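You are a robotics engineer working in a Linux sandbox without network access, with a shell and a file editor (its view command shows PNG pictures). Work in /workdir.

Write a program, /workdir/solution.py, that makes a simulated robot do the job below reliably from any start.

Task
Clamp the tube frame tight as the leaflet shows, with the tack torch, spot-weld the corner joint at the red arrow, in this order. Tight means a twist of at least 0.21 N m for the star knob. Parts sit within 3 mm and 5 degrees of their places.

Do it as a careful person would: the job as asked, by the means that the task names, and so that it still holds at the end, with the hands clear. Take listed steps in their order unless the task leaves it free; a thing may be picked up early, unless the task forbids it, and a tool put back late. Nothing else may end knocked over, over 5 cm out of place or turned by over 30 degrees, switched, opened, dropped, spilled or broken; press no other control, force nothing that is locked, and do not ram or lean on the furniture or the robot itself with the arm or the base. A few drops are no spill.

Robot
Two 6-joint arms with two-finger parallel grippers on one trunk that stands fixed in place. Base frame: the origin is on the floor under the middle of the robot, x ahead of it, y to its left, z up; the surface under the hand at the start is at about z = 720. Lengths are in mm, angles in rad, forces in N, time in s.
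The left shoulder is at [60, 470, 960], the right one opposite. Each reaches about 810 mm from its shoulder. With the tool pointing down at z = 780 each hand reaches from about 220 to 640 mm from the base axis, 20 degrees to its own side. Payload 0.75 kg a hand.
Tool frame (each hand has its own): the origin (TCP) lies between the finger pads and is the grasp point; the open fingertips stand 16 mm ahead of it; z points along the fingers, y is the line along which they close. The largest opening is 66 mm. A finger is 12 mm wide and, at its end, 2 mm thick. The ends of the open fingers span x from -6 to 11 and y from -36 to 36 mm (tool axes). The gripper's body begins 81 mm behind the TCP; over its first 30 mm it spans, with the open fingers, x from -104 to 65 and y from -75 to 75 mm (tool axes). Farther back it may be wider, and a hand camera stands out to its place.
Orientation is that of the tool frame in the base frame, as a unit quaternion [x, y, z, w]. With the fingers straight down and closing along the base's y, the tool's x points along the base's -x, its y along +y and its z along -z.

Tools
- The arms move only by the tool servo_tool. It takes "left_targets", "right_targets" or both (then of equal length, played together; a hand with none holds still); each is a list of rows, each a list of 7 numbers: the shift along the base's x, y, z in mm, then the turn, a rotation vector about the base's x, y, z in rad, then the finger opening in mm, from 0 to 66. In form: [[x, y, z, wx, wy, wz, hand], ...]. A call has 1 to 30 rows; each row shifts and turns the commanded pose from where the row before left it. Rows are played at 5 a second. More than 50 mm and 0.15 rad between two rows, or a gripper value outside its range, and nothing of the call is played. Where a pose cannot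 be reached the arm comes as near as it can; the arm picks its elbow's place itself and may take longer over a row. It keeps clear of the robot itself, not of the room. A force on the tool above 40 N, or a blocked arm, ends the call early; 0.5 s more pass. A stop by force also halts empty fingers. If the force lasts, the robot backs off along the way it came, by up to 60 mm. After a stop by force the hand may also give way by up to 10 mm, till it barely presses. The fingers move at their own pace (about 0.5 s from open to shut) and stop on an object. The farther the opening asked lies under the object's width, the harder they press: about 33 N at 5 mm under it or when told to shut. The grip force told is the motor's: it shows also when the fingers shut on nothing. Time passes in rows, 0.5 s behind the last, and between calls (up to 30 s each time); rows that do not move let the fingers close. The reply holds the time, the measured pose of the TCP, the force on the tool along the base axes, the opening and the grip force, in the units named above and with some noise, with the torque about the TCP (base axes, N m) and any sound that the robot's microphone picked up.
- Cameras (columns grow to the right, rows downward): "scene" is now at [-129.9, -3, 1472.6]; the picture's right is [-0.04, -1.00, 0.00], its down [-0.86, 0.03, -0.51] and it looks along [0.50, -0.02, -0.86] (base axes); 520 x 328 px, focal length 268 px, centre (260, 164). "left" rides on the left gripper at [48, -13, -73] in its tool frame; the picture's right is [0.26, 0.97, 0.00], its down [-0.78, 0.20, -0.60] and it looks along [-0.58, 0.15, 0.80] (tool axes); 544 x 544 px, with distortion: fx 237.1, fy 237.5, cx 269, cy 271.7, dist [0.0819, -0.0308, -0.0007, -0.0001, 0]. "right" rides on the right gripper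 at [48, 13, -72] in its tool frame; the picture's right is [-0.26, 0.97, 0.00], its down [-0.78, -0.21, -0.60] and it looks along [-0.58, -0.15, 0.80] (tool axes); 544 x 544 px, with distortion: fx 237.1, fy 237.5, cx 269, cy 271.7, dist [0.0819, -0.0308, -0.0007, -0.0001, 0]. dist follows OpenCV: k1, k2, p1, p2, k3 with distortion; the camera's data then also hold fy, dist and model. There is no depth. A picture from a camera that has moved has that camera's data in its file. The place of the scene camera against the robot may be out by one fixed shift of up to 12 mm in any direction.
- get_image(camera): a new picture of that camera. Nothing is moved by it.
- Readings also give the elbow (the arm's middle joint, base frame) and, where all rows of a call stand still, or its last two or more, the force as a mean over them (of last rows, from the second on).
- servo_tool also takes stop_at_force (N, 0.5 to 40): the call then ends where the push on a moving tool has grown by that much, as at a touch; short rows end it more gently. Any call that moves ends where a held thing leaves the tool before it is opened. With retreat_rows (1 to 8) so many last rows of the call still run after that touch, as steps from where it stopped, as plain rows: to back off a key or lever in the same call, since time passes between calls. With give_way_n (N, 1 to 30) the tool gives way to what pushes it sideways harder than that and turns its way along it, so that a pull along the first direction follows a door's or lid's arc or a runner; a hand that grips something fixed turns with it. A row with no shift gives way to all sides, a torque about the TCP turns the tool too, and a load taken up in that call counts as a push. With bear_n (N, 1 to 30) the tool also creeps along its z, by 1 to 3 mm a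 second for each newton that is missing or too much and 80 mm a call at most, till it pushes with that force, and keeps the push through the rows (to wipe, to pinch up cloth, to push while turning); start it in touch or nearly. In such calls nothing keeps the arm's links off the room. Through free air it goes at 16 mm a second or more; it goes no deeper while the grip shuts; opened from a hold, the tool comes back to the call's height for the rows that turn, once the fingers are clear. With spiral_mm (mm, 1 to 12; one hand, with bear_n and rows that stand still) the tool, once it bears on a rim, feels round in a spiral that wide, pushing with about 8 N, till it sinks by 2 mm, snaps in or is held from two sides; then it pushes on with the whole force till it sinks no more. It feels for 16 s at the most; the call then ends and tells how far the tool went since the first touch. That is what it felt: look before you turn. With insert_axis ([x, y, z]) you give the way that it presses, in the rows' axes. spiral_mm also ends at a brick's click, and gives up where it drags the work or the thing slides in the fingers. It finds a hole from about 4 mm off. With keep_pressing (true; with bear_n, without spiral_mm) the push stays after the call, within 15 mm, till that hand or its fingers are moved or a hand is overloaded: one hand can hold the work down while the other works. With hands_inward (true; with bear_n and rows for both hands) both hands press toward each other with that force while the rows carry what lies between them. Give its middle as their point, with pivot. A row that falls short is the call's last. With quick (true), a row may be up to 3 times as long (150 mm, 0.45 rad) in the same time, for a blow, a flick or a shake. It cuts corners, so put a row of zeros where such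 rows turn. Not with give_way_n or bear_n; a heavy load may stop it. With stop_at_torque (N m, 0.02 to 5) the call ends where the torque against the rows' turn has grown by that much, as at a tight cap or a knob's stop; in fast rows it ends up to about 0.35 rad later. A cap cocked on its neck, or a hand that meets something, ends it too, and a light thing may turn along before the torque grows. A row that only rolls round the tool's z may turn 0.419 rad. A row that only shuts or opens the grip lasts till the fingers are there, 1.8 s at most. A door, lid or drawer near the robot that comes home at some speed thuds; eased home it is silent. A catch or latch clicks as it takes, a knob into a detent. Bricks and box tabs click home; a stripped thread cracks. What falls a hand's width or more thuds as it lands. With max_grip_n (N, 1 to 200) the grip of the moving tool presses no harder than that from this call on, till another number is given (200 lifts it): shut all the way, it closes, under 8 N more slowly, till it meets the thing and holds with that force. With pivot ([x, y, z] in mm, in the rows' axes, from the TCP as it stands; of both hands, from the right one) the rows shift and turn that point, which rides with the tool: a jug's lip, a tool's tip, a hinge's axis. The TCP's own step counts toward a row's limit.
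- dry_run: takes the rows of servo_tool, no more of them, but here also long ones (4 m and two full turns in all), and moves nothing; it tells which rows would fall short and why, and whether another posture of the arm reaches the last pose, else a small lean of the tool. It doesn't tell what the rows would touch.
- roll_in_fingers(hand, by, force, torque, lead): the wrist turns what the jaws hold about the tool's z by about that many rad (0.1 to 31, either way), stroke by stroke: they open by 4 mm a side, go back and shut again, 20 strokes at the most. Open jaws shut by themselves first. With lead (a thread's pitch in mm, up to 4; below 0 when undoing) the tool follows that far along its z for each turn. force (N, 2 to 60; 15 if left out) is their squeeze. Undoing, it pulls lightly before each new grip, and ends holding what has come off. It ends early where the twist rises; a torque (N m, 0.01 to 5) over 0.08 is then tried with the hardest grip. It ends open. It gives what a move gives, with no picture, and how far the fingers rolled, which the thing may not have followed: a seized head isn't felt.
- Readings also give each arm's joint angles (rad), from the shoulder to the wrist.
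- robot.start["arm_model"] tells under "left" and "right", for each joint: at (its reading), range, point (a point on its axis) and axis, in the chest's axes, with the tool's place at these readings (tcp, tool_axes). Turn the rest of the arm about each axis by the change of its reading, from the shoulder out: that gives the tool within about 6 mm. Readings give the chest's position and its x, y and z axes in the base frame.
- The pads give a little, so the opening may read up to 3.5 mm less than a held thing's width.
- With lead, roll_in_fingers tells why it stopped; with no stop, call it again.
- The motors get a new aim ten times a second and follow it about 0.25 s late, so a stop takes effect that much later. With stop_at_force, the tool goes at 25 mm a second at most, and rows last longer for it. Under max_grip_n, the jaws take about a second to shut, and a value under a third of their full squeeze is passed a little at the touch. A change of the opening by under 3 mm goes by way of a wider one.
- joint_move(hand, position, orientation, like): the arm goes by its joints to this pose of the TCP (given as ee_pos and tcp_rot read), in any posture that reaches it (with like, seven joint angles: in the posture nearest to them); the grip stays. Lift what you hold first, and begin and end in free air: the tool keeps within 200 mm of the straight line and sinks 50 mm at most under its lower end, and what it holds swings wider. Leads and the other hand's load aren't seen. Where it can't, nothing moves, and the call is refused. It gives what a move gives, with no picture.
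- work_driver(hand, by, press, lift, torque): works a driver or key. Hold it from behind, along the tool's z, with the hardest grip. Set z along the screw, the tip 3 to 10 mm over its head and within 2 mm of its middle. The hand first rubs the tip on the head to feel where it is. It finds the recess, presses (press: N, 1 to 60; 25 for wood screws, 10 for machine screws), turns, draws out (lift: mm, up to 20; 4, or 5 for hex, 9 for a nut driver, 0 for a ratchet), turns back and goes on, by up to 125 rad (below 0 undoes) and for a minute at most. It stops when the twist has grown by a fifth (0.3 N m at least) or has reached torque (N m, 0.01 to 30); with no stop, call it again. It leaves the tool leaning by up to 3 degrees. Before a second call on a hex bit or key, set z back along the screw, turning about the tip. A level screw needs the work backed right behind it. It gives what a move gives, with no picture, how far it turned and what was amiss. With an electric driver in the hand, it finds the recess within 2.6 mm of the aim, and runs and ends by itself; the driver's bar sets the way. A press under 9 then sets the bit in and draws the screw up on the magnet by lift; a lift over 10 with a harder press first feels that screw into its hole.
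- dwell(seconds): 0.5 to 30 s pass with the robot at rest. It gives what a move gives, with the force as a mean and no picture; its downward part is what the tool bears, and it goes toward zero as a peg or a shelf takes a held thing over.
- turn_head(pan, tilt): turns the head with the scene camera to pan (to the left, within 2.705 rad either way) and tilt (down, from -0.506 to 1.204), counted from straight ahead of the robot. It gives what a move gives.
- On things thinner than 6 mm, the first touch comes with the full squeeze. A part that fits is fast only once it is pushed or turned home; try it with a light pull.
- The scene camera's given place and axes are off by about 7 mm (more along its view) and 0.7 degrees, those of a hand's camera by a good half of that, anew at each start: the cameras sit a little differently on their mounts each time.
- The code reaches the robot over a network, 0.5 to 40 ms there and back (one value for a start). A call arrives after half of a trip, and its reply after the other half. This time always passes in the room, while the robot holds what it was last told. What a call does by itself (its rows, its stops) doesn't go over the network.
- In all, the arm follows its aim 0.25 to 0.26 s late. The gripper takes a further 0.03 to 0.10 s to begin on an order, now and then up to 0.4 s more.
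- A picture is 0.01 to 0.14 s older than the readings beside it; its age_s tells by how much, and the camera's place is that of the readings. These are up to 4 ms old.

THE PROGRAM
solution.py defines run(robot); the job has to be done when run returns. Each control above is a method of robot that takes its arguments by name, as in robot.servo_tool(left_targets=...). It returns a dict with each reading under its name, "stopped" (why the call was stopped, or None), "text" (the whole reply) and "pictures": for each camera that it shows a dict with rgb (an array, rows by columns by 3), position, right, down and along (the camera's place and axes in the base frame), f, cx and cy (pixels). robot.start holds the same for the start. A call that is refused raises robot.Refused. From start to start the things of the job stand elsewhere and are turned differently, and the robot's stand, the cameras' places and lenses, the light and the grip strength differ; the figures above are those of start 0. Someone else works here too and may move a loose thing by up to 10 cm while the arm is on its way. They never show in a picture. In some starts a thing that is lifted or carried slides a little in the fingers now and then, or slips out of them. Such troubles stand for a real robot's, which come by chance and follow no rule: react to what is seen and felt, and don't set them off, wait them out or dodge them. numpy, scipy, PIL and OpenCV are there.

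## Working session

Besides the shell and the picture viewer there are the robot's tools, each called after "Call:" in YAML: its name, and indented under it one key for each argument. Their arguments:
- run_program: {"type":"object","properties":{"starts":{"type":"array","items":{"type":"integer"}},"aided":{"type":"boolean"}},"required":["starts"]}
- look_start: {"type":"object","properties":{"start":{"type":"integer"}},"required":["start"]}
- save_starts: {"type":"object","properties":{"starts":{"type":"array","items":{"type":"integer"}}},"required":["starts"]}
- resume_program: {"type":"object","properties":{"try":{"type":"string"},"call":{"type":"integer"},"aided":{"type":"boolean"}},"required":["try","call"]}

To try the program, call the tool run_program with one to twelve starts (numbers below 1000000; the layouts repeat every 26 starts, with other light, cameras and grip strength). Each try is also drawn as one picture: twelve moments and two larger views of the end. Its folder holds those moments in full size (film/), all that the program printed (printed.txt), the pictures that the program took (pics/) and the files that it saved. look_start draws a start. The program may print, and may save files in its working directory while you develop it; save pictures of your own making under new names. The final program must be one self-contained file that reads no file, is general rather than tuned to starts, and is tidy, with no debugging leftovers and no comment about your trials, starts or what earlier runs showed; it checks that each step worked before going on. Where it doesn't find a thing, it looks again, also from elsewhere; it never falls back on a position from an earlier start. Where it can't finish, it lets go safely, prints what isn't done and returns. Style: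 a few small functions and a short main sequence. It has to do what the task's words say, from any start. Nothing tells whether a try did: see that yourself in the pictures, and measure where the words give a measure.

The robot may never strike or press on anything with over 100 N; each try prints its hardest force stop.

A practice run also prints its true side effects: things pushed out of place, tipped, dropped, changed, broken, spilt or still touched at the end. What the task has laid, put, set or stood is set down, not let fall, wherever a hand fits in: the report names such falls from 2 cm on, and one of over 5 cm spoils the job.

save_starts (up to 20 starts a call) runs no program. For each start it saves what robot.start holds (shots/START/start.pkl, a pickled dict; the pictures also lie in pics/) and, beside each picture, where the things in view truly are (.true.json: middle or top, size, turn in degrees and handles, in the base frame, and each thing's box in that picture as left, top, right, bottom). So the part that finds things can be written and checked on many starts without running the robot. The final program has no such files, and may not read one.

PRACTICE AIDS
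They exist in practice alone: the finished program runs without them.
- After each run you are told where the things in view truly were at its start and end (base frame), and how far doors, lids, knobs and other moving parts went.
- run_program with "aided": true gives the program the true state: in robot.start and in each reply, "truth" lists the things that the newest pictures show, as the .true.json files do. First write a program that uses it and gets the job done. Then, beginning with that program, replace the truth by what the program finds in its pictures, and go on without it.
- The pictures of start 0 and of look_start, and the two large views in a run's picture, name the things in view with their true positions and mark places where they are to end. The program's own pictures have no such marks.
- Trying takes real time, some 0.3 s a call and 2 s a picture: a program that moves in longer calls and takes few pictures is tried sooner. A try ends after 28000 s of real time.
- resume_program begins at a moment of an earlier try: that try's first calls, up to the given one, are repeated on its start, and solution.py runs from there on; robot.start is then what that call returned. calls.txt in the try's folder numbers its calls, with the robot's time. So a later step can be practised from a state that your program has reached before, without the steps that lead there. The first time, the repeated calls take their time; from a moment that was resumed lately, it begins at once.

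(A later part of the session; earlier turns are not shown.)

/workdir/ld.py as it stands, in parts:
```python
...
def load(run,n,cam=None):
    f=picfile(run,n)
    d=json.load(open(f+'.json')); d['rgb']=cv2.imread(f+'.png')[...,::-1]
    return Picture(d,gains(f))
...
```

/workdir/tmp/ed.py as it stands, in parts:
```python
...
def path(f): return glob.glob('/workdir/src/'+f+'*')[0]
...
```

Call:
run_program:
  starts: [512,513,514,515,516,517,518,519,520,521,522,523]

```text
start 512: the program ran to its end; ended at 1655 s after 930 calls; force stops 1, the hardest at 40 N; side effects: none; picture: runs/070_start512/film.png
truly, at the start (base frame, mm): long tube middle [546.0, 155.0, 730.0], turned 3.0 degrees; long tube middle [520.0, 227.0, 730.0], turned -3.0 degrees; cross tube middle [435.0, 272.0, 730.0], turned 1.0 degrees; cross tube middle [616.0, 273.0, 730.0], turned -2.0 degrees; cross tube middle [369.0, 416.0, 730.0], turned -93.0 degrees; cross tube middle [598.0, 317.0, 730.0], turned 2.0 degrees; short tube middle [391.0, -276.0, 730.0], turned -4.0 degrees; short tube middle [420.0, -434.0, 730.0], turned 70.0 degrees; short tube middle [501.0, -271.0, 730.0], turned -18.0 degrees; short tube middle [524.0, -350.0, 730.0], turned -103.0 degrees; short tube middle [674.0, -275.0, 730.0], turned 32.0 degrees; short tube middle [642.0, -386.0, 730.0], turned -115.0 degrees; clamp bar middle [563.0, 406.0, 725.0], turned -14.0 degrees; star knob middle [348.0, -79.0, 730.0], turned -100.0 degrees; star knob middle [529.0, -552.0, 730.0], turned 90.0 degrees; tack torch middle [547.0, -480.0, 800.0], turned 180.0 degrees
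truly, at the end (base frame, mm): long tube middle [425.0, -60.0, 742.0], turned -90.0 degrees; long tube middle [605.0, -60.0, 742.0], turned 90.0 degrees; cross tube middle [516.0, -210.0, 742.0], turned -180.0 degrees; cross tube middle [516.0, 90.0, 742.0], turned 0.0 degrees; cross tube middle [515.0, -10.0, 742.0], turned -180.0 degrees; cross tube middle [515.0, -110.0, 742.0], turned 180.0 degrees; short tube middle [480.0, 41.0, 742.0], turned -90.0 degrees; short tube middle [480.0, -59.0, 742.0], turned -90.0 degrees; short tube middle [550.0, 40.0, 742.0], turned 90.0 degrees; short tube middle [480.0, -161.0, 742.0], turned 90.0 degrees; short tube middle [550.0, -161.0, 742.0], turned 90.0 degrees; short tube middle [550.0, -60.0, 742.0], turned -90.0 degrees; clamp bar middle [516.0, -59.0, 757.0], turned -90.0 degrees; star knob middle [515.0, 40.0, 772.0], turned -95.0 degrees; star knob middle [515.0, -160.0, 772.0], turned 42.0 degrees; tack torch middle [549.0, -480.0, 800.0], turned -180.0 degrees
The knob is tight at 0.43 N m.
The knob is tight at 0.41 N m.

start 513: the program ran to its end; ended at 1698 s after 955 calls; force stops 1, the hardest at 40 N; side effects: none; picture: runs/070_start513/film.png
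truly, at the start (base frame, mm): long tube middle [455.0, 157.0, 730.0], turned 0.0 degrees; long tube middle [459.0, 211.0, 730.0], turned 6.0 degrees; cross tube middle [393.0, 282.0, 730.0], turned 3.0 degrees; cross tube middle [586.0, 285.0, 730.0], turned 1.0 degrees; cross tube middle [392.0, 327.0, 730.0], turned -5.0 degrees; cross tube middle [603.0, 334.0, 730.0], turned -7.0 degrees; short tube middle [363.0, -301.0, 730.0], turned 9.0 degrees; short tube middle [430.0, -397.0, 730.0], turned 19.0 degrees; short tube middle [478.0, -269.0, 730.0], turned 6.0 degrees; short tube middle [468.0, -320.0, 730.0], turned -5.0 degrees; short tube middle [695.0, -179.0, 730.0], turned 44.0 degrees; short tube middle [623.0, -357.0, 730.0], turned -19.0 degrees; clamp bar middle [470.0, 418.0, 725.0], turned -11.0 degrees; star knob middle [325.0, -510.0, 730.0], turned 110.0 degrees; star knob middle [517.0, -425.0, 730.0], turned 34.0 degrees; tack torch middle [497.0, -480.0, 800.0], turned 180.0 degrees
truly, at the end (base frame, mm): long tube middle [375.0, -60.0, 742.0], turned 90.0 degrees; long tube middle [555.0, -60.0, 742.0], turned -90.0 degrees; cross tube middle [465.0, -210.0, 742.0], turned 180.0 degrees; cross tube middle [466.0, 90.0, 742.0], turned 0.0 degrees; cross tube middle [466.0, -110.0, 742.0], turned -180.0 degrees; cross tube middle [465.0, -10.0, 742.0], turned 0.0 degrees; short tube middle [430.0, -161.0, 742.0], turned 90.0 degrees; short tube middle [430.0, -59.0, 742.0], turned 90.0 degrees; short tube middle [430.0, 40.0, 742.0], turned 90.0 degrees; short tube middle [500.0, -161.0, 742.0], turned -90.0 degrees; short tube middle [500.0, 40.0, 742.0], turned 90.0 degrees; short tube middle [500.0, -59.0, 742.0], turned 90.0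 degrees; clamp bar middle [465.0, -60.0, 757.0], turned 90.0 degrees; star knob middle [465.0, -160.0, 772.0], turned -46.0 degrees; star knob middle [465.0, 40.0, 772.0], turned 132.0 degrees; tack torch middle [498.0, -480.0, 800.0], turned 180.0 degrees
Looking again: the cross tube is not where it was.
Looking again: the fingers did not get down to the short tube.
The knob is tight at 0.34 N m.
The knob is tight at 0.36 N m.
Looking again: no bead shows on the joint.
Looking again: no bead shows on the joint.

start 514: the program ran to its end; ended at 1544 s after 854 calls; force stops 1, the hardest at 40 N; side effects: none; picture: runs/070_start514/film.png
truly, at the start (base frame, mm): long tube middle [474.0, 130.0, 730.0], turned -3.0 degrees; long tube middle [503.0, 184.0, 730.0], turned 2.0 degrees; cross tube middle [395.0, 225.0, 730.0], turned 0.0 degrees; cross tube middle [584.0, 234.0, 730.0], turned 2.0 degrees; cross tube middle [399.0, 280.0, 730.0], turned -4.0 degrees; cross tube middle [574.0, 280.0, 730.0], turned -3.0 degrees; short tube middle [286.0, -354.0, 730.0], turned -93.0 degrees; short tube middle [372.0, -342.0, 730.0], turned -126.0 degrees; short tube middle [468.0, -323.0, 730.0], turned 0.0 degrees; short tube middle [558.0, -413.0, 730.0], turned 6.0 degrees; short tube middle [613.0, -244.0, 730.0], turned 91.0 degrees; short tube middle [594.0, -357.0, 730.0], turned -174.0 degrees; clamp bar middle [498.0, 342.0, 725.0], turned 5.0 degrees; star knob middle [348.0, -537.0, 730.0], turned -159.0 degrees; star knob middle [409.0, -434.0, 730.0], turned -39.0 degrees; tack torch middle [497.0, -530.0, 800.0], turned 180.0 degrees
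truly, at the end (base frame, mm): long tube middle [375.0, -110.0, 742.0], turned -90.0 degrees; long tube middle [555.0, -110.0, 742.0], turned 90.0 degrees; cross tube middle [466.0, -260.0, 742.0], turned -180.0 degrees; cross tube middle [466.0, 40.0, 742.0], turned 0.0 degrees; cross tube middle [465.0, -160.0, 742.0], turned 0.0 degrees; cross tube middle [465.0, -60.0, 742.0], turned -180.0 degrees; short tube middle [430.0, -110.0, 742.0], turned -90.0 degrees; short tube middle [430.0, -211.0, 742.0], turned 90.0 degrees; short tube middle [430.0, -9.0, 742.0], turned -90.0 degrees; short tube middle [500.0, -109.0, 742.0], turned 90.0 degrees; short tube middle [500.0, -10.0, 742.0], turned 90.0 degrees; short tube middle [500.0, -211.0, 742.0], turned -90.0 degrees; clamp bar middle [464.0, -111.0, 757.0], turned -90.0 degrees; star knob middle [465.0, -210.0, 772.0], turned -6.0 degrees; star knob middle [465.0, -10.0, 772.0], turned 16.0 degrees; tack torch middle [499.0, -531.0, 800.0], turned -180.0 degrees
Looking again: the long tube is not where it was.
Looking again: the clamp bar is not in its seat.
The knob is tight at 0.34 N m.
The knob is tight at 0.44 N m.

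start 515: the program ran to its end; ended at 1316 s after 734 calls; force stops 1, the hardest at 40 N; side effects: none; picture: runs/070_start515/film.png
truly, at the start (base frame, mm): long tube middle [415.0, 232.0, 730.0], turned -2.0 degrees; long tube middle [435.0, 275.0, 730.0], turned 0.0 degrees; cross tube middle [353.0, 322.0, 730.0], turned -8.0 degrees; cross tube middle [535.0, 325.0, 730.0], turned 0.0 degrees; cross tube middle [341.0, 370.0, 730.0], turned 1.0 degrees; cross tube middle [538.0, 417.0, 730.0], turned 9.0 degrees; short tube middle [285.0, -246.0, 730.0], turned -16.0 degrees; short tube middle [283.0, -388.0, 730.0], turned -24.0 degrees; short tube middle [412.0, -255.0, 730.0], turned 1.0 degrees; short tube middle [355.0, -313.0, 730.0], turned 31.0 degrees; short tube middle [653.0, -166.0, 730.0], turned 7.0 degrees; short tube middle [620.0, -218.0, 730.0], turned 14.0 degrees; clamp bar middle [425.0, 490.0, 725.0], turned -7.0 degrees; star knob middle [568.0, -283.0, 730.0], turned -42.0 degrees; tack torch middle [448.0, -430.0, 800.0], turned -180.0 degrees; frame jig middle [415.0, -10.0, 746.0], turned -90.0 degrees
truly, at the end (base frame, mm): long tube middle [325.0, -10.0, 742.0], turned -90.0 degrees; long tube middle [505.0, -10.0, 742.0], turned 90.0 degrees; cross tube middle [416.0, -160.0, 742.0], turned -180.0 degrees; cross tube middle [416.0, 141.0, 742.0], turned 0.0 degrees; cross tube middle [416.0, -60.0, 742.0], turned -180.0 degrees; cross tube middle [415.0, 41.0, 742.0], turned 0.0 degrees; short tube middle [380.0, -111.0, 742.0], turned 90.0 degrees; short tube middle [380.0, -9.0, 742.0], turned 90.0 degrees; short tube middle [380.0, 91.0, 742.0], turned -90.0 degrees; short tube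 middle [450.0, -9.0, 742.0], turned -90.0 degrees; short tube middle [450.0, 91.0, 742.0], turned 90.0 degrees; short tube middle [450.0, -111.0, 742.0], turned 90.0 degrees; clamp bar middle [414.0, -9.0, 757.0], turned 90.0 degrees; star knob middle [415.0, 90.0, 772.0], turned -29.0 degrees; star knob middle [415.0, -110.0, 772.0], turned 13.0 degrees; tack torch middle [446.0, -431.0, 800.0], turned -180.0 degrees
The knob is tight at 0.33 N m.
The knob is tight at 0.41 N m.

start 516: the program ran to its end; ended at 1496 s after 827 calls; force stops 0; side effects: none; picture: runs/070_start516/film.png
truly, at the start (base frame, mm): long tube middle [429.0, 224.0, 730.0], turned -1.0 degrees; long tube middle [463.0, 273.0, 730.0], turned 2.0 degrees; cross tube middle [330.0, 366.0, 730.0], turned -1.0 degrees; cross tube middle [582.0, 337.0, 730.0], turned 0.0 degrees; cross tube middle [421.0, 515.0, 730.0], turned -32.0 degrees; cross tube middle [542.0, 381.0, 730.0], turned 3.0 degrees; short tube middle [325.0, -232.0, 730.0], turned -155.0 degrees; short tube middle [337.0, -376.0, 730.0], turned 7.0 degrees; short tube middle [420.0, -245.0, 730.0], turned 0.0 degrees; short tube middle [333.0, -303.0, 730.0], turned -150.0 degrees; short tube middle [529.0, -219.0, 730.0], turned 172.0 degrees; short tube middle [434.0, -318.0, 730.0], turned 147.0 degrees; clamp bar middle [435.0, 425.0, 725.0], turned 0.0 degrees; star knob middle [251.0, -151.0, 730.0], turned 98.0 degrees; star knob middle [401.0, -488.0, 730.0], turned -147.0 degrees; tack torch middle [447.0, -430.0, 800.0], turned 180.0 degrees
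truly, at the end (base frame, mm): long tube middle [325.0, -10.0, 742.0], turned -90.0 degrees; long tube middle [505.0, -10.0, 742.0], turned 90.0 degrees; cross tube middle [415.0, 140.0, 742.0], turned 0.0 degrees; cross tube middle [416.0, -160.0, 742.0], turned 0.0 degrees; cross tube middle [415.0, 40.0, 742.0], turned 0.0 degrees; cross tube middle [416.0, -60.0, 742.0], turned 0.0 degrees; short tube middle [380.0, 90.0, 742.0], turned 90.0 degrees; short tube middle [380.0, -9.0, 742.0], turned 90.0 degrees; short tube middle [450.0, -111.0, 742.0], turned -90.0 degrees; short tube middle [380.0, -111.0, 742.0], turned -90.0 degrees; short tube middle [450.0, 90.0, 742.0], turned -90.0 degrees; short tube middle [450.0, -9.0, 742.0], turned -90.0 degrees; clamp bar middle [415.0, -10.0, 757.0], turned 90.0 degrees; star knob middle [415.0, 90.0, 772.0], turned -26.0 degrees; star knob middle [415.0, -110.0, 772.0], turned -29.0 degrees; tack torch middle [447.0, -430.0, 800.0], turned -180.0 degrees
Looking again: the long tube slipped out.
Looking again: the short tube is not where it was.
Looking again: the clamp bar slipped out.
The knob is tight at 0.36 N m.
The knob is tight at 0.36 N m.

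start 517: the program ran to its end; ended at 1494 s after 825 calls; force stops 0; side effects: none; picture: runs/070_start517/film.png
truly, at the start (base frame, mm): long tube middle [503.0, 257.0, 730.0], turned 3.0 degrees; long tube middle [483.0, 332.0, 730.0], turned -1.0 degrees; cross tube middle [385.0, 374.0, 730.0], turned 2.0 degrees; cross tube middle [585.0, 375.0, 730.0], turned 0.0 degrees; cross tube middle [396.0, 466.0, 730.0], turned 148.0 degrees; cross tube middle [588.0, 431.0, 730.0], turned -11.0 degrees; short tube middle [357.0, -199.0, 730.0], turned 9.0 degrees; short tube middle [391.0, -252.0, 730.0], turned 7.0 degrees; short tube middle [483.0, -190.0, 730.0], turned -11.0 degrees; short tube middle [515.0, -314.0, 730.0], turned -1.0 degrees; short tube middle [693.0, -149.0, 730.0], turned 31.0 degrees; short tube middle [488.0, -262.0, 730.0], turned 20.0 degrees; clamp bar middle [459.0, 555.0, 725.0], turned -1.0 degrees; star knob middle [431.0, -457.0, 730.0], turned -67.0 degrees; star knob middle [339.0, -377.0, 730.0], turned -37.0 degrees; tack torch middle [497.0, -380.0, 800.0], turned 180.0 degrees
truly, at the end (base frame, mm): long tube middle [375.0, 40.0, 742.0], turned -90.0 degrees; long tube middle [555.0, 40.0, 742.0], turned 90.0 degrees; cross tube middle [465.0, -110.0, 742.0], turned 180.0 degrees; cross tube middle [466.0, 190.0, 742.0], turned 0.0 degrees; cross tube middle [466.0, 90.0, 742.0], turned 180.0 degrees; cross tube middle [466.0, -10.0, 742.0], turned 0.0 degrees; short tube middle [430.0, 141.0, 742.0], turned -90.0 degrees; short tube middle [430.0, -61.0, 742.0], turned -90.0 degrees; short tube middle [500.0, 141.0, 742.0], turned 90.0 degrees; short tube middle [430.0, 40.0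, 742.0], turned 90.0 degrees; short tube middle [500.0, 41.0, 742.0], turned 90.0 degrees; short tube middle [500.0, -61.0, 742.0], turned -90.0 degrees; clamp bar middle [464.0, 41.0, 757.0], turned 90.0 degrees; star knob middle [465.0, -60.0, 772.0], turned -51.0 degrees; star knob middle [465.0, 140.0, 772.0], turned 121.0 degrees; tack torch middle [498.0, -379.0, 800.0], turned 180.0 degrees
The knob is tight at 0.33 N m.
The knob is tight at 0.33 N m.

start 518: the program ran to its end; ended at 1531 s after 828 calls; force stops 2, the hardest at 40 N; side effects: none; picture: runs/070_start518/film.png
truly, at the start (base frame, mm): long tube middle [464.0, 250.0, 730.0], turned -176.0 degrees; long tube middle [453.0, 320.0, 730.0], turned 1.0 degrees; cross tube middle [386.0, 374.0, 730.0], turned 12.0 degrees; cross tube middle [594.0, 380.0, 730.0], turned -7.0 degrees; cross tube middle [378.0, 429.0, 730.0], turned -1.0 degrees; cross tube middle [572.0, 435.0, 730.0], turned 1.0 degrees; short tube middle [346.0, -236.0, 730.0], turned -118.0 degrees; short tube middle [435.0, -233.0, 730.0], turned 0.0 degrees; short tube middle [464.0, -182.0, 730.0], turned 1.0 degrees; short tube middle [475.0, -304.0, 730.0], turned 72.0 degrees; short tube middle [644.0, -189.0, 730.0], turned 25.0 degrees; short tube middle [590.0, -288.0, 730.0], turned -4.0 degrees; clamp bar middle [526.0, 496.0, 725.0], turned -5.0 degrees; star knob middle [357.0, -424.0, 730.0], turned -3.0 degrees; star knob middle [382.0, -319.0, 730.0], turned -15.0 degrees; tack torch middle [498.0, -380.0, 800.0], turned -180.0 degrees
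truly, at the end (base frame, mm): long tube middle [375.0, 40.0, 742.0], turned -90.0 degrees; long tube middle [555.0, 41.0, 742.0], turned 90.0 degrees; cross tube middle [466.0, -110.0, 742.0], turned -180.0 degrees; cross tube middle [466.0, 191.0, 742.0], turned 0.0 degrees; cross tube middle [465.0, -10.0, 742.0], turned 180.0 degrees; cross tube middle [466.0, 91.0, 742.0], turned 0.0 degrees; short tube middle [430.0, -61.0, 742.0], turned 90.0 degrees; short tube middle [430.0, 140.0, 742.0], turned -90.0 degrees; short tube middle [500.0, 141.0, 742.0], turned 90.0 degrees; short tube middle [430.0, 41.0, 742.0], turned -90.0 degrees; short tube middle [500.0, -61.0, 742.0], turned 90.0 degrees; short tube middle [500.0, 41.0, 742.0], turned 90.0 degrees; clamp bar middle [464.0, 41.0, 757.0], turned 90.0 degrees; star knob middle [465.0, -60.0, 772.0], turned 29.0 degrees; star knob middle [465.0, 140.0, 772.0], turned -163.0 degrees; tack torch middle [500.0, -381.0, 800.0], turned 180.0 degrees
Looking again: the cross tube is not where it was.
The knob is tight at 0.36 N m.
The knob is tight at 0.43 N m.

start 519: the program ran to its end; ended at 1590 s after 871 calls; force stops 0; side effects: none; picture: runs/070_start519/film.png
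truly, at the start (base frame, mm): long tube middle [510.0, 158.0, 730.0], turned 1.0 degrees; long tube middle [505.0, 215.0, 730.0], turned 7.0 degrees; cross tube middle [377.0, 288.0, 730.0], turned -1.0 degrees; cross tube middle [604.0, 277.0, 730.0], turned -2.0 degrees; cross tube middle [404.0, 325.0, 730.0], turned -1.0 degrees; cross tube middle [668.0, 341.0, 730.0], turned 13.0 degrees; short tube middle [333.0, -284.0, 730.0], turned -156.0 degrees; short tube middle [369.0, -341.0, 730.0], turned -1.0 degrees; short tube middle [484.0, -291.0, 730.0], turned -178.0 degrees; short tube middle [486.0, -350.0, 730.0], turned 149.0 degrees; short tube middle [648.0, -282.0, 730.0], turned -3.0 degrees; short tube middle [564.0, -368.0, 730.0], turned 90.0 degrees; clamp bar middle [454.0, 415.0, 725.0], turned 7.0 degrees; star knob middle [340.0, -397.0, 730.0], turned -32.0 degrees; star knob middle [410.0, -529.0, 730.0], turned 83.0 degrees; tack torch middle [497.0, -480.0, 800.0], turned 180.0 degrees
truly, at the end (base frame, mm): long tube middle [375.0, -60.0, 742.0], turned -90.0 degrees; long tube middle [555.0, -60.0, 742.0], turned -90.0 degrees; cross tube middle [466.0, -210.0, 742.0], turned -180.0 degrees; cross tube middle [466.0, 90.0, 742.0], turned 0.0 degrees; cross tube middle [466.0, -110.0, 742.0], turned -180.0 degrees; cross tube middle [466.0, -10.0, 742.0], turned 0.0 degrees; short tube middle [430.0, 41.0, 742.0], turned -90.0 degrees; short tube middle [430.0, -160.0, 742.0], turned 90.0 degrees; short tube middle [500.0, 41.0, 742.0], turned 90.0 degrees; short tube middle [500.0, -160.0, 742.0], turned 90.0 degrees; short tube middle [500.0, -59.0, 742.0], turned 90.0 degrees; short tube middle [430.0, -61.0, 742.0], turned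 90.0 degrees; clamp bar middle [465.0, -60.0, 757.0], turned 90.0 degrees; star knob middle [465.0, 40.0, 772.0], turned 33.0 degrees; star knob middle [465.0, -160.0, 772.0], turned -176.0 degrees; tack torch middle [498.0, -480.0, 800.0], turned -180.0 degrees
Looking again: the cross tube had to be pushed clear.
Looking again: the short tube slipped out.
The knob is tight at 0.36 N m.
The knob is tight at 0.45 N m.

start 520: the program ran to its end; ended at 1361 s after 749 calls; force stops 1, the hardest at 40 N; side effects: none; picture: runs/070_start520/film.png
truly, at the start (base frame, mm): long tube middle [479.0, 152.0, 730.0], turned 0.0 degrees; long tube middle [469.0, 204.0, 730.0], turned 4.0 degrees; cross tube middle [406.0, 263.0, 730.0], turned 4.0 degrees; cross tube middle [585.0, 275.0, 730.0], turned 0.0 degrees; cross tube middle [447.0, 366.0, 730.0], turned 3.0 degrees; cross tube middle [661.0, 390.0, 730.0], turned 83.0 degrees; short tube middle [334.0, -269.0, 730.0], turned 1.0 degrees; short tube middle [342.0, -353.0, 730.0], turned 107.0 degrees; short tube middle [473.0, -289.0, 730.0], turned 14.0 degrees; short tube middle [441.0, -355.0, 730.0], turned 2.0 degrees; short tube middle [663.0, -249.0, 730.0], turned 25.0 degrees; short tube middle [603.0, -348.0, 730.0], turned -128.0 degrees; clamp bar middle [434.0, 453.0, 725.0], turned 15.0 degrees; star knob middle [410.0, -424.0, 730.0], turned -166.0 degrees; star knob middle [384.0, -504.0, 730.0], turned 120.0 degrees; tack torch middle [498.0, -480.0, 800.0], turned -180.0 degrees
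truly, at the end (base frame, mm): long tube middle [375.0, -59.0, 742.0], turned 90.0 degrees; long tube middle [555.0, -60.0, 742.0], turned -90.0 degrees; cross tube middle [466.0, -210.0, 742.0], turned -180.0 degrees; cross tube middle [466.0, 91.0, 742.0], turned 0.0 degrees; cross tube middle [466.0, -110.0, 742.0], turned -180.0 degrees; cross tube middle [466.0, -9.0, 742.0], turned 0.0 degrees; short tube middle [430.0, 41.0, 742.0], turned 90.0 degrees; short tube middle [430.0, -60.0, 742.0], turned 90.0 degrees; short tube middle [500.0, 41.0, 742.0], turned -90.0 degrees; short tube middle [430.0, -160.0, 742.0], turned 90.0 degrees; short tube middle [500.0, -160.0, 742.0], turned 90.0 degrees; short tube middle [500.0, -60.0, 742.0], turned -90.0 degrees; clamp bar middle [465.0, -59.0, 757.0], turned 90.0 degrees; star knob middle [465.0, 40.0, 772.0], turned -109.0 degrees; star knob middle [465.0, -160.0, 772.0], turned -128.0 degrees; tack torch middle [496.0, -481.0, 800.0], turned -180.0 degrees
The knob is tight at 0.34 N m.
The knob is tight at 0.40 N m.

start 521: the program ran to its end; ended at 1486 s after 820 calls; force stops 1, the hardest at 40 N; side effects: none; picture: runs/070_start521/film.png
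truly, at the start (base frame, mm): long tube middle [450.0, 229.0, 730.0], turned 2.0 degrees; long tube middle [428.0, 274.0, 730.0], turned 0.0 degrees; cross tube middle [337.0, 326.0, 730.0], turned 4.0 degrees; cross tube middle [610.0, 323.0, 730.0], turned -7.0 degrees; cross tube middle [348.0, 381.0, 730.0], turned 6.0 degrees; cross tube middle [535.0, 375.0, 730.0], turned 0.0 degrees; short tube middle [325.0, -265.0, 730.0], turned -20.0 degrees; short tube middle [334.0, -401.0, 730.0], turned 177.0 degrees; short tube middle [427.0, -265.0, 730.0], turned -13.0 degrees; short tube middle [336.0, -335.0, 730.0], turned 150.0 degrees; short tube middle [623.0, -135.0, 730.0], turned -10.0 degrees; short tube middle [651.0, -263.0, 730.0], turned 109.0 degrees; clamp bar middle [510.0, 449.0, 725.0], turned -7.0 degrees; star knob middle [262.0, -103.0, 730.0], turned -55.0 degrees; star knob middle [343.0, -493.0, 730.0], turned -118.0 degrees; tack torch middle [447.0, -430.0, 800.0], turned 180.0 degrees
truly, at the end (base frame, mm): long tube middle [325.0, -10.0, 742.0], turned -90.0 degrees; long tube middle [505.0, -10.0, 742.0], turned 90.0 degrees; cross tube middle [416.0, -160.0, 742.0], turned -180.0 degrees; cross tube middle [415.0, -60.0, 742.0], turned 0.0 degrees; cross tube middle [416.0, 140.0, 742.0], turned 0.0 degrees; cross tube middle [416.0, 40.0, 742.0], turned 0.0 degrees; short tube middle [450.0, -111.0, 742.0], turned -90.0 degrees; short tube middle [380.0, -9.0, 742.0], turned -90.0 degrees; short tube middle [380.0, 91.0, 742.0], turned -90.0 degrees; short tube middle [380.0, -111.0, 742.0], turned -90.0 degrees; short tube middle [450.0, 91.0, 742.0], turned 90.0 degrees; short tube middle [450.0, -10.0, 742.0], turned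 90.0 degrees; clamp bar middle [415.0, -9.0, 757.0], turned 90.0 degrees; star knob middle [415.0, 90.0, 772.0], turned 151.0 degrees; star knob middle [415.0, -110.0, 772.0], turned 87.0 degrees; tack torch middle [448.0, -430.0, 800.0], turned 180.0 degrees
Looking again: the long tube slipped out.
The knob is tight at 0.37 N m.
The knob is tight at 0.40 N m.

start 522: the program ran to its end; ended at 1547 s after 832 calls; force stops 0; side effects: none; picture: runs/070_start522/film.png
truly, at the start (base frame, mm): long tube middle [498.0, 259.0, 730.0], turned 0.0 degrees; long tube middle [541.0, 304.0, 730.0], turned 2.0 degrees; cross tube middle [403.0, 360.0, 730.0], turned 0.0 degrees; cross tube middle [637.0, 356.0, 730.0], turned 5.0 degrees; cross tube middle [385.0, 430.0, 730.0], turned 8.0 degrees; cross tube middle [612.0, 412.0, 730.0], turned 0.0 degrees; short tube middle [347.0, -237.0, 730.0], turned -137.0 degrees; short tube middle [396.0, -395.0, 730.0], turned 87.0 degrees; short tube middle [471.0, -174.0, 730.0], turned 9.0 degrees; short tube middle [447.0, -265.0, 730.0], turned 6.0 degrees; short tube middle [671.0, -113.0, 730.0], turned 16.0 degrees; short tube middle [699.0, -190.0, 730.0], turned -18.0 degrees; clamp bar middle [488.0, 536.0, 725.0], turned 162.0 degrees; star knob middle [660.0, -257.0, 730.0], turned 4.0 degrees; star knob middle [604.0, -288.0, 730.0], turned 144.0 degrees; tack torch middle [497.0, -380.0, 800.0], turned 180.0 degrees
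truly, at the end (base frame, mm): long tube middle [375.0, 40.0, 742.0], turned -90.0 degrees; long tube middle [555.0, 40.0, 742.0], turned -90.0 degrees; cross tube middle [466.0, 190.0, 742.0], turned 0.0 degrees; cross tube middle [466.0, -110.0, 742.0], turned -180.0 degrees; cross tube middle [466.0, -10.0, 742.0], turned 180.0 degrees; cross tube middle [466.0, 90.0, 742.0], turned 0.0 degrees; short tube middle [430.0, -61.0, 742.0], turned 90.0 degrees; short tube middle [430.0, 40.0, 742.0], turned 90.0 degrees; short tube middle [430.0, 141.0, 742.0], turned -90.0 degrees; short tube middle [500.0, -61.0, 742.0], turned -90.0 degrees; short tube middle [500.0, 141.0, 742.0], turned -90.0 degrees; short tube middle [500.0, 41.0, 742.0], turned 90.0 degrees; clamp bar middle [465.0, 41.0, 757.0], turned -90.0 degrees; star knob middle [465.0, 140.0, 772.0], turned 153.0 degrees; star knob middle [465.0, -60.0, 772.0], turned -89.0 degrees; tack torch middle [497.0, -380.0, 800.0], turned -180.0 degrees
Looking again: the cross tube is not where it was.
The knob is tight at 0.45 N m.
The knob is tight at 0.35 N m.

start 523: the program ran to its end; ended at 1555 s after 860 calls; force stops 0; side effects: none; picture: runs/070_start523/film.png
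truly, at the start (base frame, mm): long tube middle [441.0, 218.0, 730.0], turned -176.0 degrees; long tube middle [504.0, 281.0, 730.0], turned 3.0 degrees; cross tube middle [396.0, 327.0, 730.0], turned 0.0 degrees; cross tube middle [585.0, 325.0, 730.0], turned 0.0 degrees; cross tube middle [409.0, 395.0, 730.0], turned -11.0 degrees; cross tube middle [621.0, 384.0, 730.0], turned -16.0 degrees; short tube middle [345.0, -224.0, 730.0], turned -9.0 degrees; short tube middle [351.0, -279.0, 730.0], turned 5.0 degrees; short tube middle [478.0, -248.0, 730.0], turned -167.0 degrees; short tube middle [455.0, -306.0, 730.0], turned -4.0 degrees; short tube middle [654.0, -238.0, 730.0], turned 15.0 degrees; short tube middle [608.0, -362.0, 730.0], turned -103.0 degrees; clamp bar middle [518.0, 487.0, 725.0], turned 14.0 degrees; star knob middle [414.0, -394.0, 730.0], turned -14.0 degrees; star knob middle [543.0, -320.0, 730.0], turned 67.0 degrees; tack torch middle [497.0, -430.0, 800.0], turned 180.0 degrees
truly, at the end (base frame, mm): long tube middle [375.0, -10.0, 742.0], turned 90.0 degrees; long tube middle [555.0, -10.0, 742.0], turned -90.0 degrees; cross tube middle [465.0, -160.0, 742.0], turned 180.0 degrees; cross tube middle [465.0, 140.0, 742.0], turned 0.0 degrees; cross tube middle [466.0, -60.0, 742.0], turned 180.0 degrees; cross tube middle [466.0, 40.0, 742.0], turned 0.0 degrees; short tube middle [430.0, 91.0, 742.0], turned -90.0 degrees; short tube middle [430.0, -111.0, 742.0], turned -90.0 degrees; short tube middle [500.0, 90.0, 742.0], turned -90.0 degrees; short tube middle [500.0, -9.0, 742.0], turned -90.0 degrees; short tube middle [500.0, -111.0, 742.0], turned 90.0 degrees; short tube middle [430.0, -9.0, 742.0], turned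 90.0 degrees; clamp bar middle [464.0, -9.0, 757.0], turned 90.0 degrees; star knob middle [465.0, -110.0, 772.0], turned -112.0 degrees; star knob middle [465.0, 90.0, 772.0], turned 47.0 degrees; tack torch middle [498.0, -429.0, 800.0], turned 180.0 degrees
Looking again: the cross tube is not in its seat.
The knob is tight at 0.36 N m.
The knob is tight at 0.39 N m.
```

```bash
cd /workdir; cat tmp/fin.py; ls runs/070_start513/pics | tail -8; python3 tmp/fin.py -b 070 && echo ok; grep -n -E 'click|crack|hiss|buzz|sound' runs/070_start513/calls.txt | head; tail -130 runs/070_start513/calls.txt | cut -c1-140 | head -60
```

```text
"""fin.py RUN n... : tile raw pictures of a run;  fin.py -b RUNprefix : bead crops from the last hand picture"""
import sys, glob, os, json, cv2, numpy as np
def tile(ims, c):
    h, w = max(i.shape[0] for i in ims), max(i.shape[1] for i in ims)
    ims = [np.pad(i, ((0, h - i.shape[0]), (0, w - i.shape[1]), (0, 0))) for i in ims]
    ims += [np.zeros_like(ims[0])] * (-len(ims) % c)
    return np.vstack([np.hstack(ims[i:i + c]) for i in range(0, len(ims), c)])
def num(f): return int(os.path.basename(f).split('_')[0])
if sys.argv[1] == '-b':
    ims = []
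    for run in sorted(r for a in sys.argv[2:] for r in glob.glob(f'/workdir/runs/{a}*')):
        f = sorted(glob.glob(run + '/pics/*_right.png'), key=num)[-1]
        im = cv2.imread(f)[150:390, 150:390]
        im = cv2.resize(im, None, fx=1.5, fy=1.5, interpolation=cv2.INTER_CUBIC)
        cv2.putText(im, os.path.basename(run), (4, 16), 0, .5, (0, 255, 255), 1); ims.append(im)
    cv2.imwrite('/workdir/tmp/a.png', tile(ims, 4))
else:
    ims = []
    for n in sys.argv[2:]:
        f = [f for f in glob.glob(f'/workdir/runs/{sys.argv[1]}*/pics/*.png') if num(f) == int(n)][0]
        im = cv2.imread(f); cv2.putText(im, os.path.basename(f), (4, 16), 0, .5, (0, 255, 255), 1); ims.append(im)
    cv2.imwrite('/workdir/tmp/a.png', tile(ims, 3))
987_left.json
987_left.png
991_right.json
991_right.png
994_right.json
994_right.png
997_right.json
997_right.png
ok
826 1496.0 s servo_tool
827 1497.5 s servo_tool
828 1499.0 s servo_tool
829 1501.1 s servo_tool
830 1501.1 s get_image
831 1504.3 s servo_tool
832 1505.7 s servo_tool
833 1505.7 s get_image
834 1512.0 s servo_tool
835 1512.0 s get_image
836 1515.7 s servo_tool
837 1515.7 s get_image
838 1515.7 s get_image
839 1517.0 s servo_tool
840 1522.4 s servo_tool
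841 1522.4 s get_image
842 1522.5 s get_image
843 1524.1 s servo_tool
844 1525.0 s servo_tool
845 1525.9 s servo_tool
846 1526.9 s servo_tool
847 1527.8 s servo_tool
848 1530.3 s servo_tool
849 1531.7 s servo_tool
850 1537.2 s servo_tool
851 1540.6 s servo_tool
852 1540.6 s get_image
853 1542.0 s servo_tool
854 1542.0 s get_image
855 1544.0 s servo_tool
856 1544.7 s servo_tool
857 1545.7 s servo_tool
858 1547.8 s servo_tool
859 1551.1 s servo_tool
860 1551.2 s get_image
861 1554.5 s servo_tool
862 1554.5 s get_image
863 1556.9 s servo_tool
864 1556.9 s get_image
865 1558.7 s servo_tool
866 1558.7 s get_image
867 1561.0 s servo_tool
868 1561.0 s get_image
869 1562.2 s servo_tool
870 1563.7 s servo_tool
871 1565.1 s servo_tool
872 1567.3 s servo_tool
873 1567.3 s get_image
874 1570.5 s servo_tool
875 1571.8 s servo_tool
876 1571.9 s get_image
877 1578.6 s servo_tool
878 1578.7 s get_image
879 1582.3 s servo_tool
880 1582.3 s get_image
881 1582.3 s get_image
882 1583.7 s servo_tool
883 1588.9 s servo_tool
884 1588.9 s get_image
885 1589.0 s get_image
```

View /workdir/tmp/a.png

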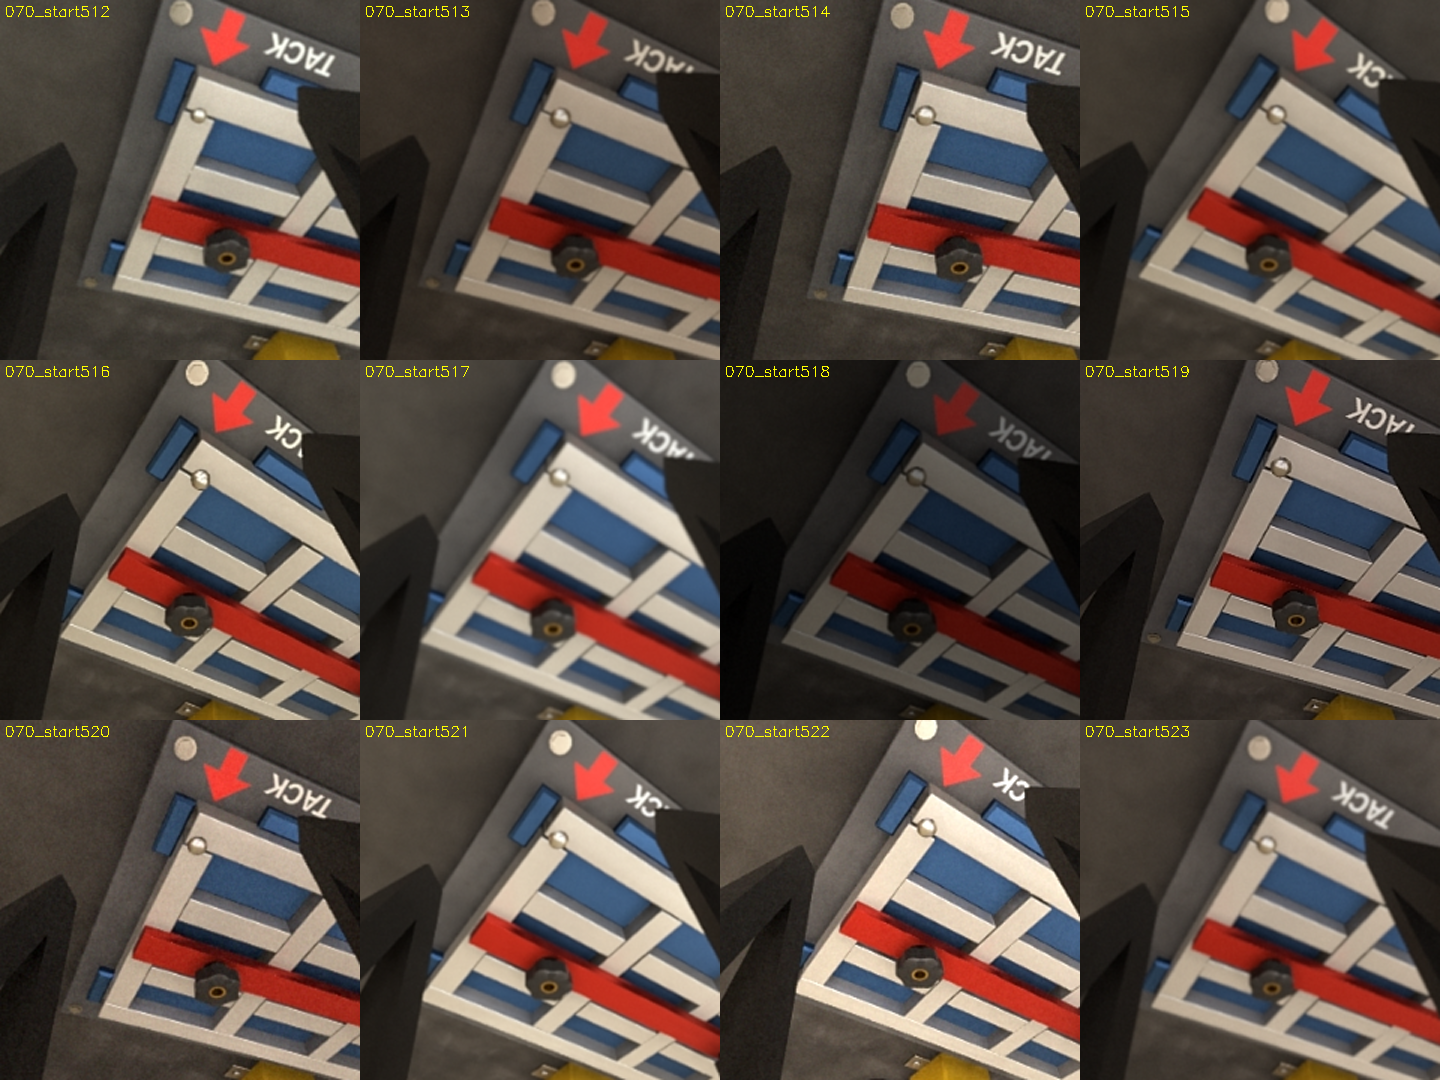

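```bash
cd /workdir && python3 - <<'EOF'
import glob,os,json
fs=sorted(glob.glob('runs/070_start513/pics/*.json'),key=lambda f:int(os.path.basename(f).split('_')[0]))
for f in fs[-62:]:
    j=json.load(open(f)); print(os.path.basename(f)[:-5],[round(v) for v in j['position']],end=' | ')
EOF
```

```text
596_right [539, -296, 865] | 598_right [531, -348, 819] | 603_right [529, -349, 815] | 607_right [431, -33, 848] | 616_right [436, -33, 858] | 627_right [435, -32, 850] | 643_left [379, 100, 936] | 645_left [413, 78, 879] | 750_left [374, 102, 929] | 752_left [412, 76, 871] | 765_right [364, -463, 924] | 767_right [350, -490, 852] | 772_right [348, -486, 850] | 776_right [438, -181, 877] | 785_right [383, -181, 957] | 787_right [418, -172, 896] | 867_right [442, -242, 948] | 869_right [454, -207, 884] | 878_right [454, -493, 994] | 880_right [452, -422, 994] | 882_right [485, -468, 944] | 888_right [483, -468, 938] | 891_right [445, -194, 945] | 893_left [268, -72, 846] | 895_left [378, 29, 846] | 896_right [444, -194, 942] | 899_right [444, -194, 941] | 900_left [390, -60, 849] | 910_right [483, -469, 947] | 912_right [485, -468, 925] | 918_right [302, -256, 943] | 920_scene [-121, 6, 1482] | 922_right [452, -494, 993] | 924_right [449, -424, 990] | 926_right [484, -468, 947] | 931_right [485, -468, 938] | 934_right [444, -194, 942] | 936_left [269, -69, 849] | 938_left [378, 30, 845] | 939_right [444, -194, 939] | 942_right [443, -194, 938] | 943_left [394, -62, 849] | 952_right [479, -469, 943] | 954_right [483, -469, 923] | 961_right [301, -259, 941] | 963_scene [-121, 6, 1482] | 965_right [451, -492, 993] | 967_right [448, -425, 990] | 969_right [483, -465, 943] | 975_right [484, -467, 934] | 978_right [444, -194, 944] | 980_left [266, -69, 850] | 982_left [377, 29,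 846] | 983_right [443, -194, 942] | 986_right [443, -194, 940] | 987_left [391, -59, 850] | 991_right [443, -194, 932] | 994_right [446, -196, 934] | 997_right [448, -194, 932] | 1004_right [484, -466, 947] | 1006_right [484, -468, 924] | 1012_right [302, -258, 942] | 
```

```bash
cd /workdir && python3 tmp/fin.py 070_start513 900 943 987 918 961 1012 && sed -n 843,850p runs/070_start513/calls.txt && sed -n 886,896p runs/070_start513/calls.txt && sed -n 925,945p runs/070_start513/calls.txt; cat runs/070_start513/printed.txt
```

```text
843 1524.1 s servo_tool
844 1525.0 s servo_tool
845 1525.9 s servo_tool
846 1526.9 s servo_tool
847 1527.8 s servo_tool
848 1530.3 s servo_tool
849 1531.7 s servo_tool
850 1537.2 s servo_tool
886 1590.6 s servo_tool
887 1591.5 s servo_tool
888 1592.4 s servo_tool
889 1593.4 s servo_tool
890 1595.9 s servo_tool
891 1597.2 s servo_tool
892 1602.8 s servo_tool
893 1606.2 s servo_tool
894 1606.2 s get_image
895 1607.6 s servo_tool
896 1607.6 s get_image
925 1649.8 s get_image
926 1651.1 s servo_tool
927 1656.3 s servo_tool
928 1656.3 s get_image
929 1656.4 s get_image
930 1658.0 s servo_tool
931 1659.5 s servo_tool
932 1660.3 s servo_tool
933 1660.3 s get_image
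934 1661.9 s servo_tool
935 1662.6 s servo_tool
936 1662.6 s get_image
937 1664.2 s servo_tool
938 1664.9 s servo_tool
939 1665.0 s get_image
940 1669.4 s servo_tool
941 1670.7 s servo_tool
942 1673.2 s servo_tool
943 1674.8 s servo_tool
944 1680.3 s servo_tool
945 1683.7 s servo_tool
Looking again: the cross tube is not where it was.
Looking again: the fingers did not get down to the short tube.
The knob is tight at 0.34 N m.
The knob is tight at 0.36 N m.
Looking again: no bead shows on the joint.
Looking again: no bead shows on the joint.
```

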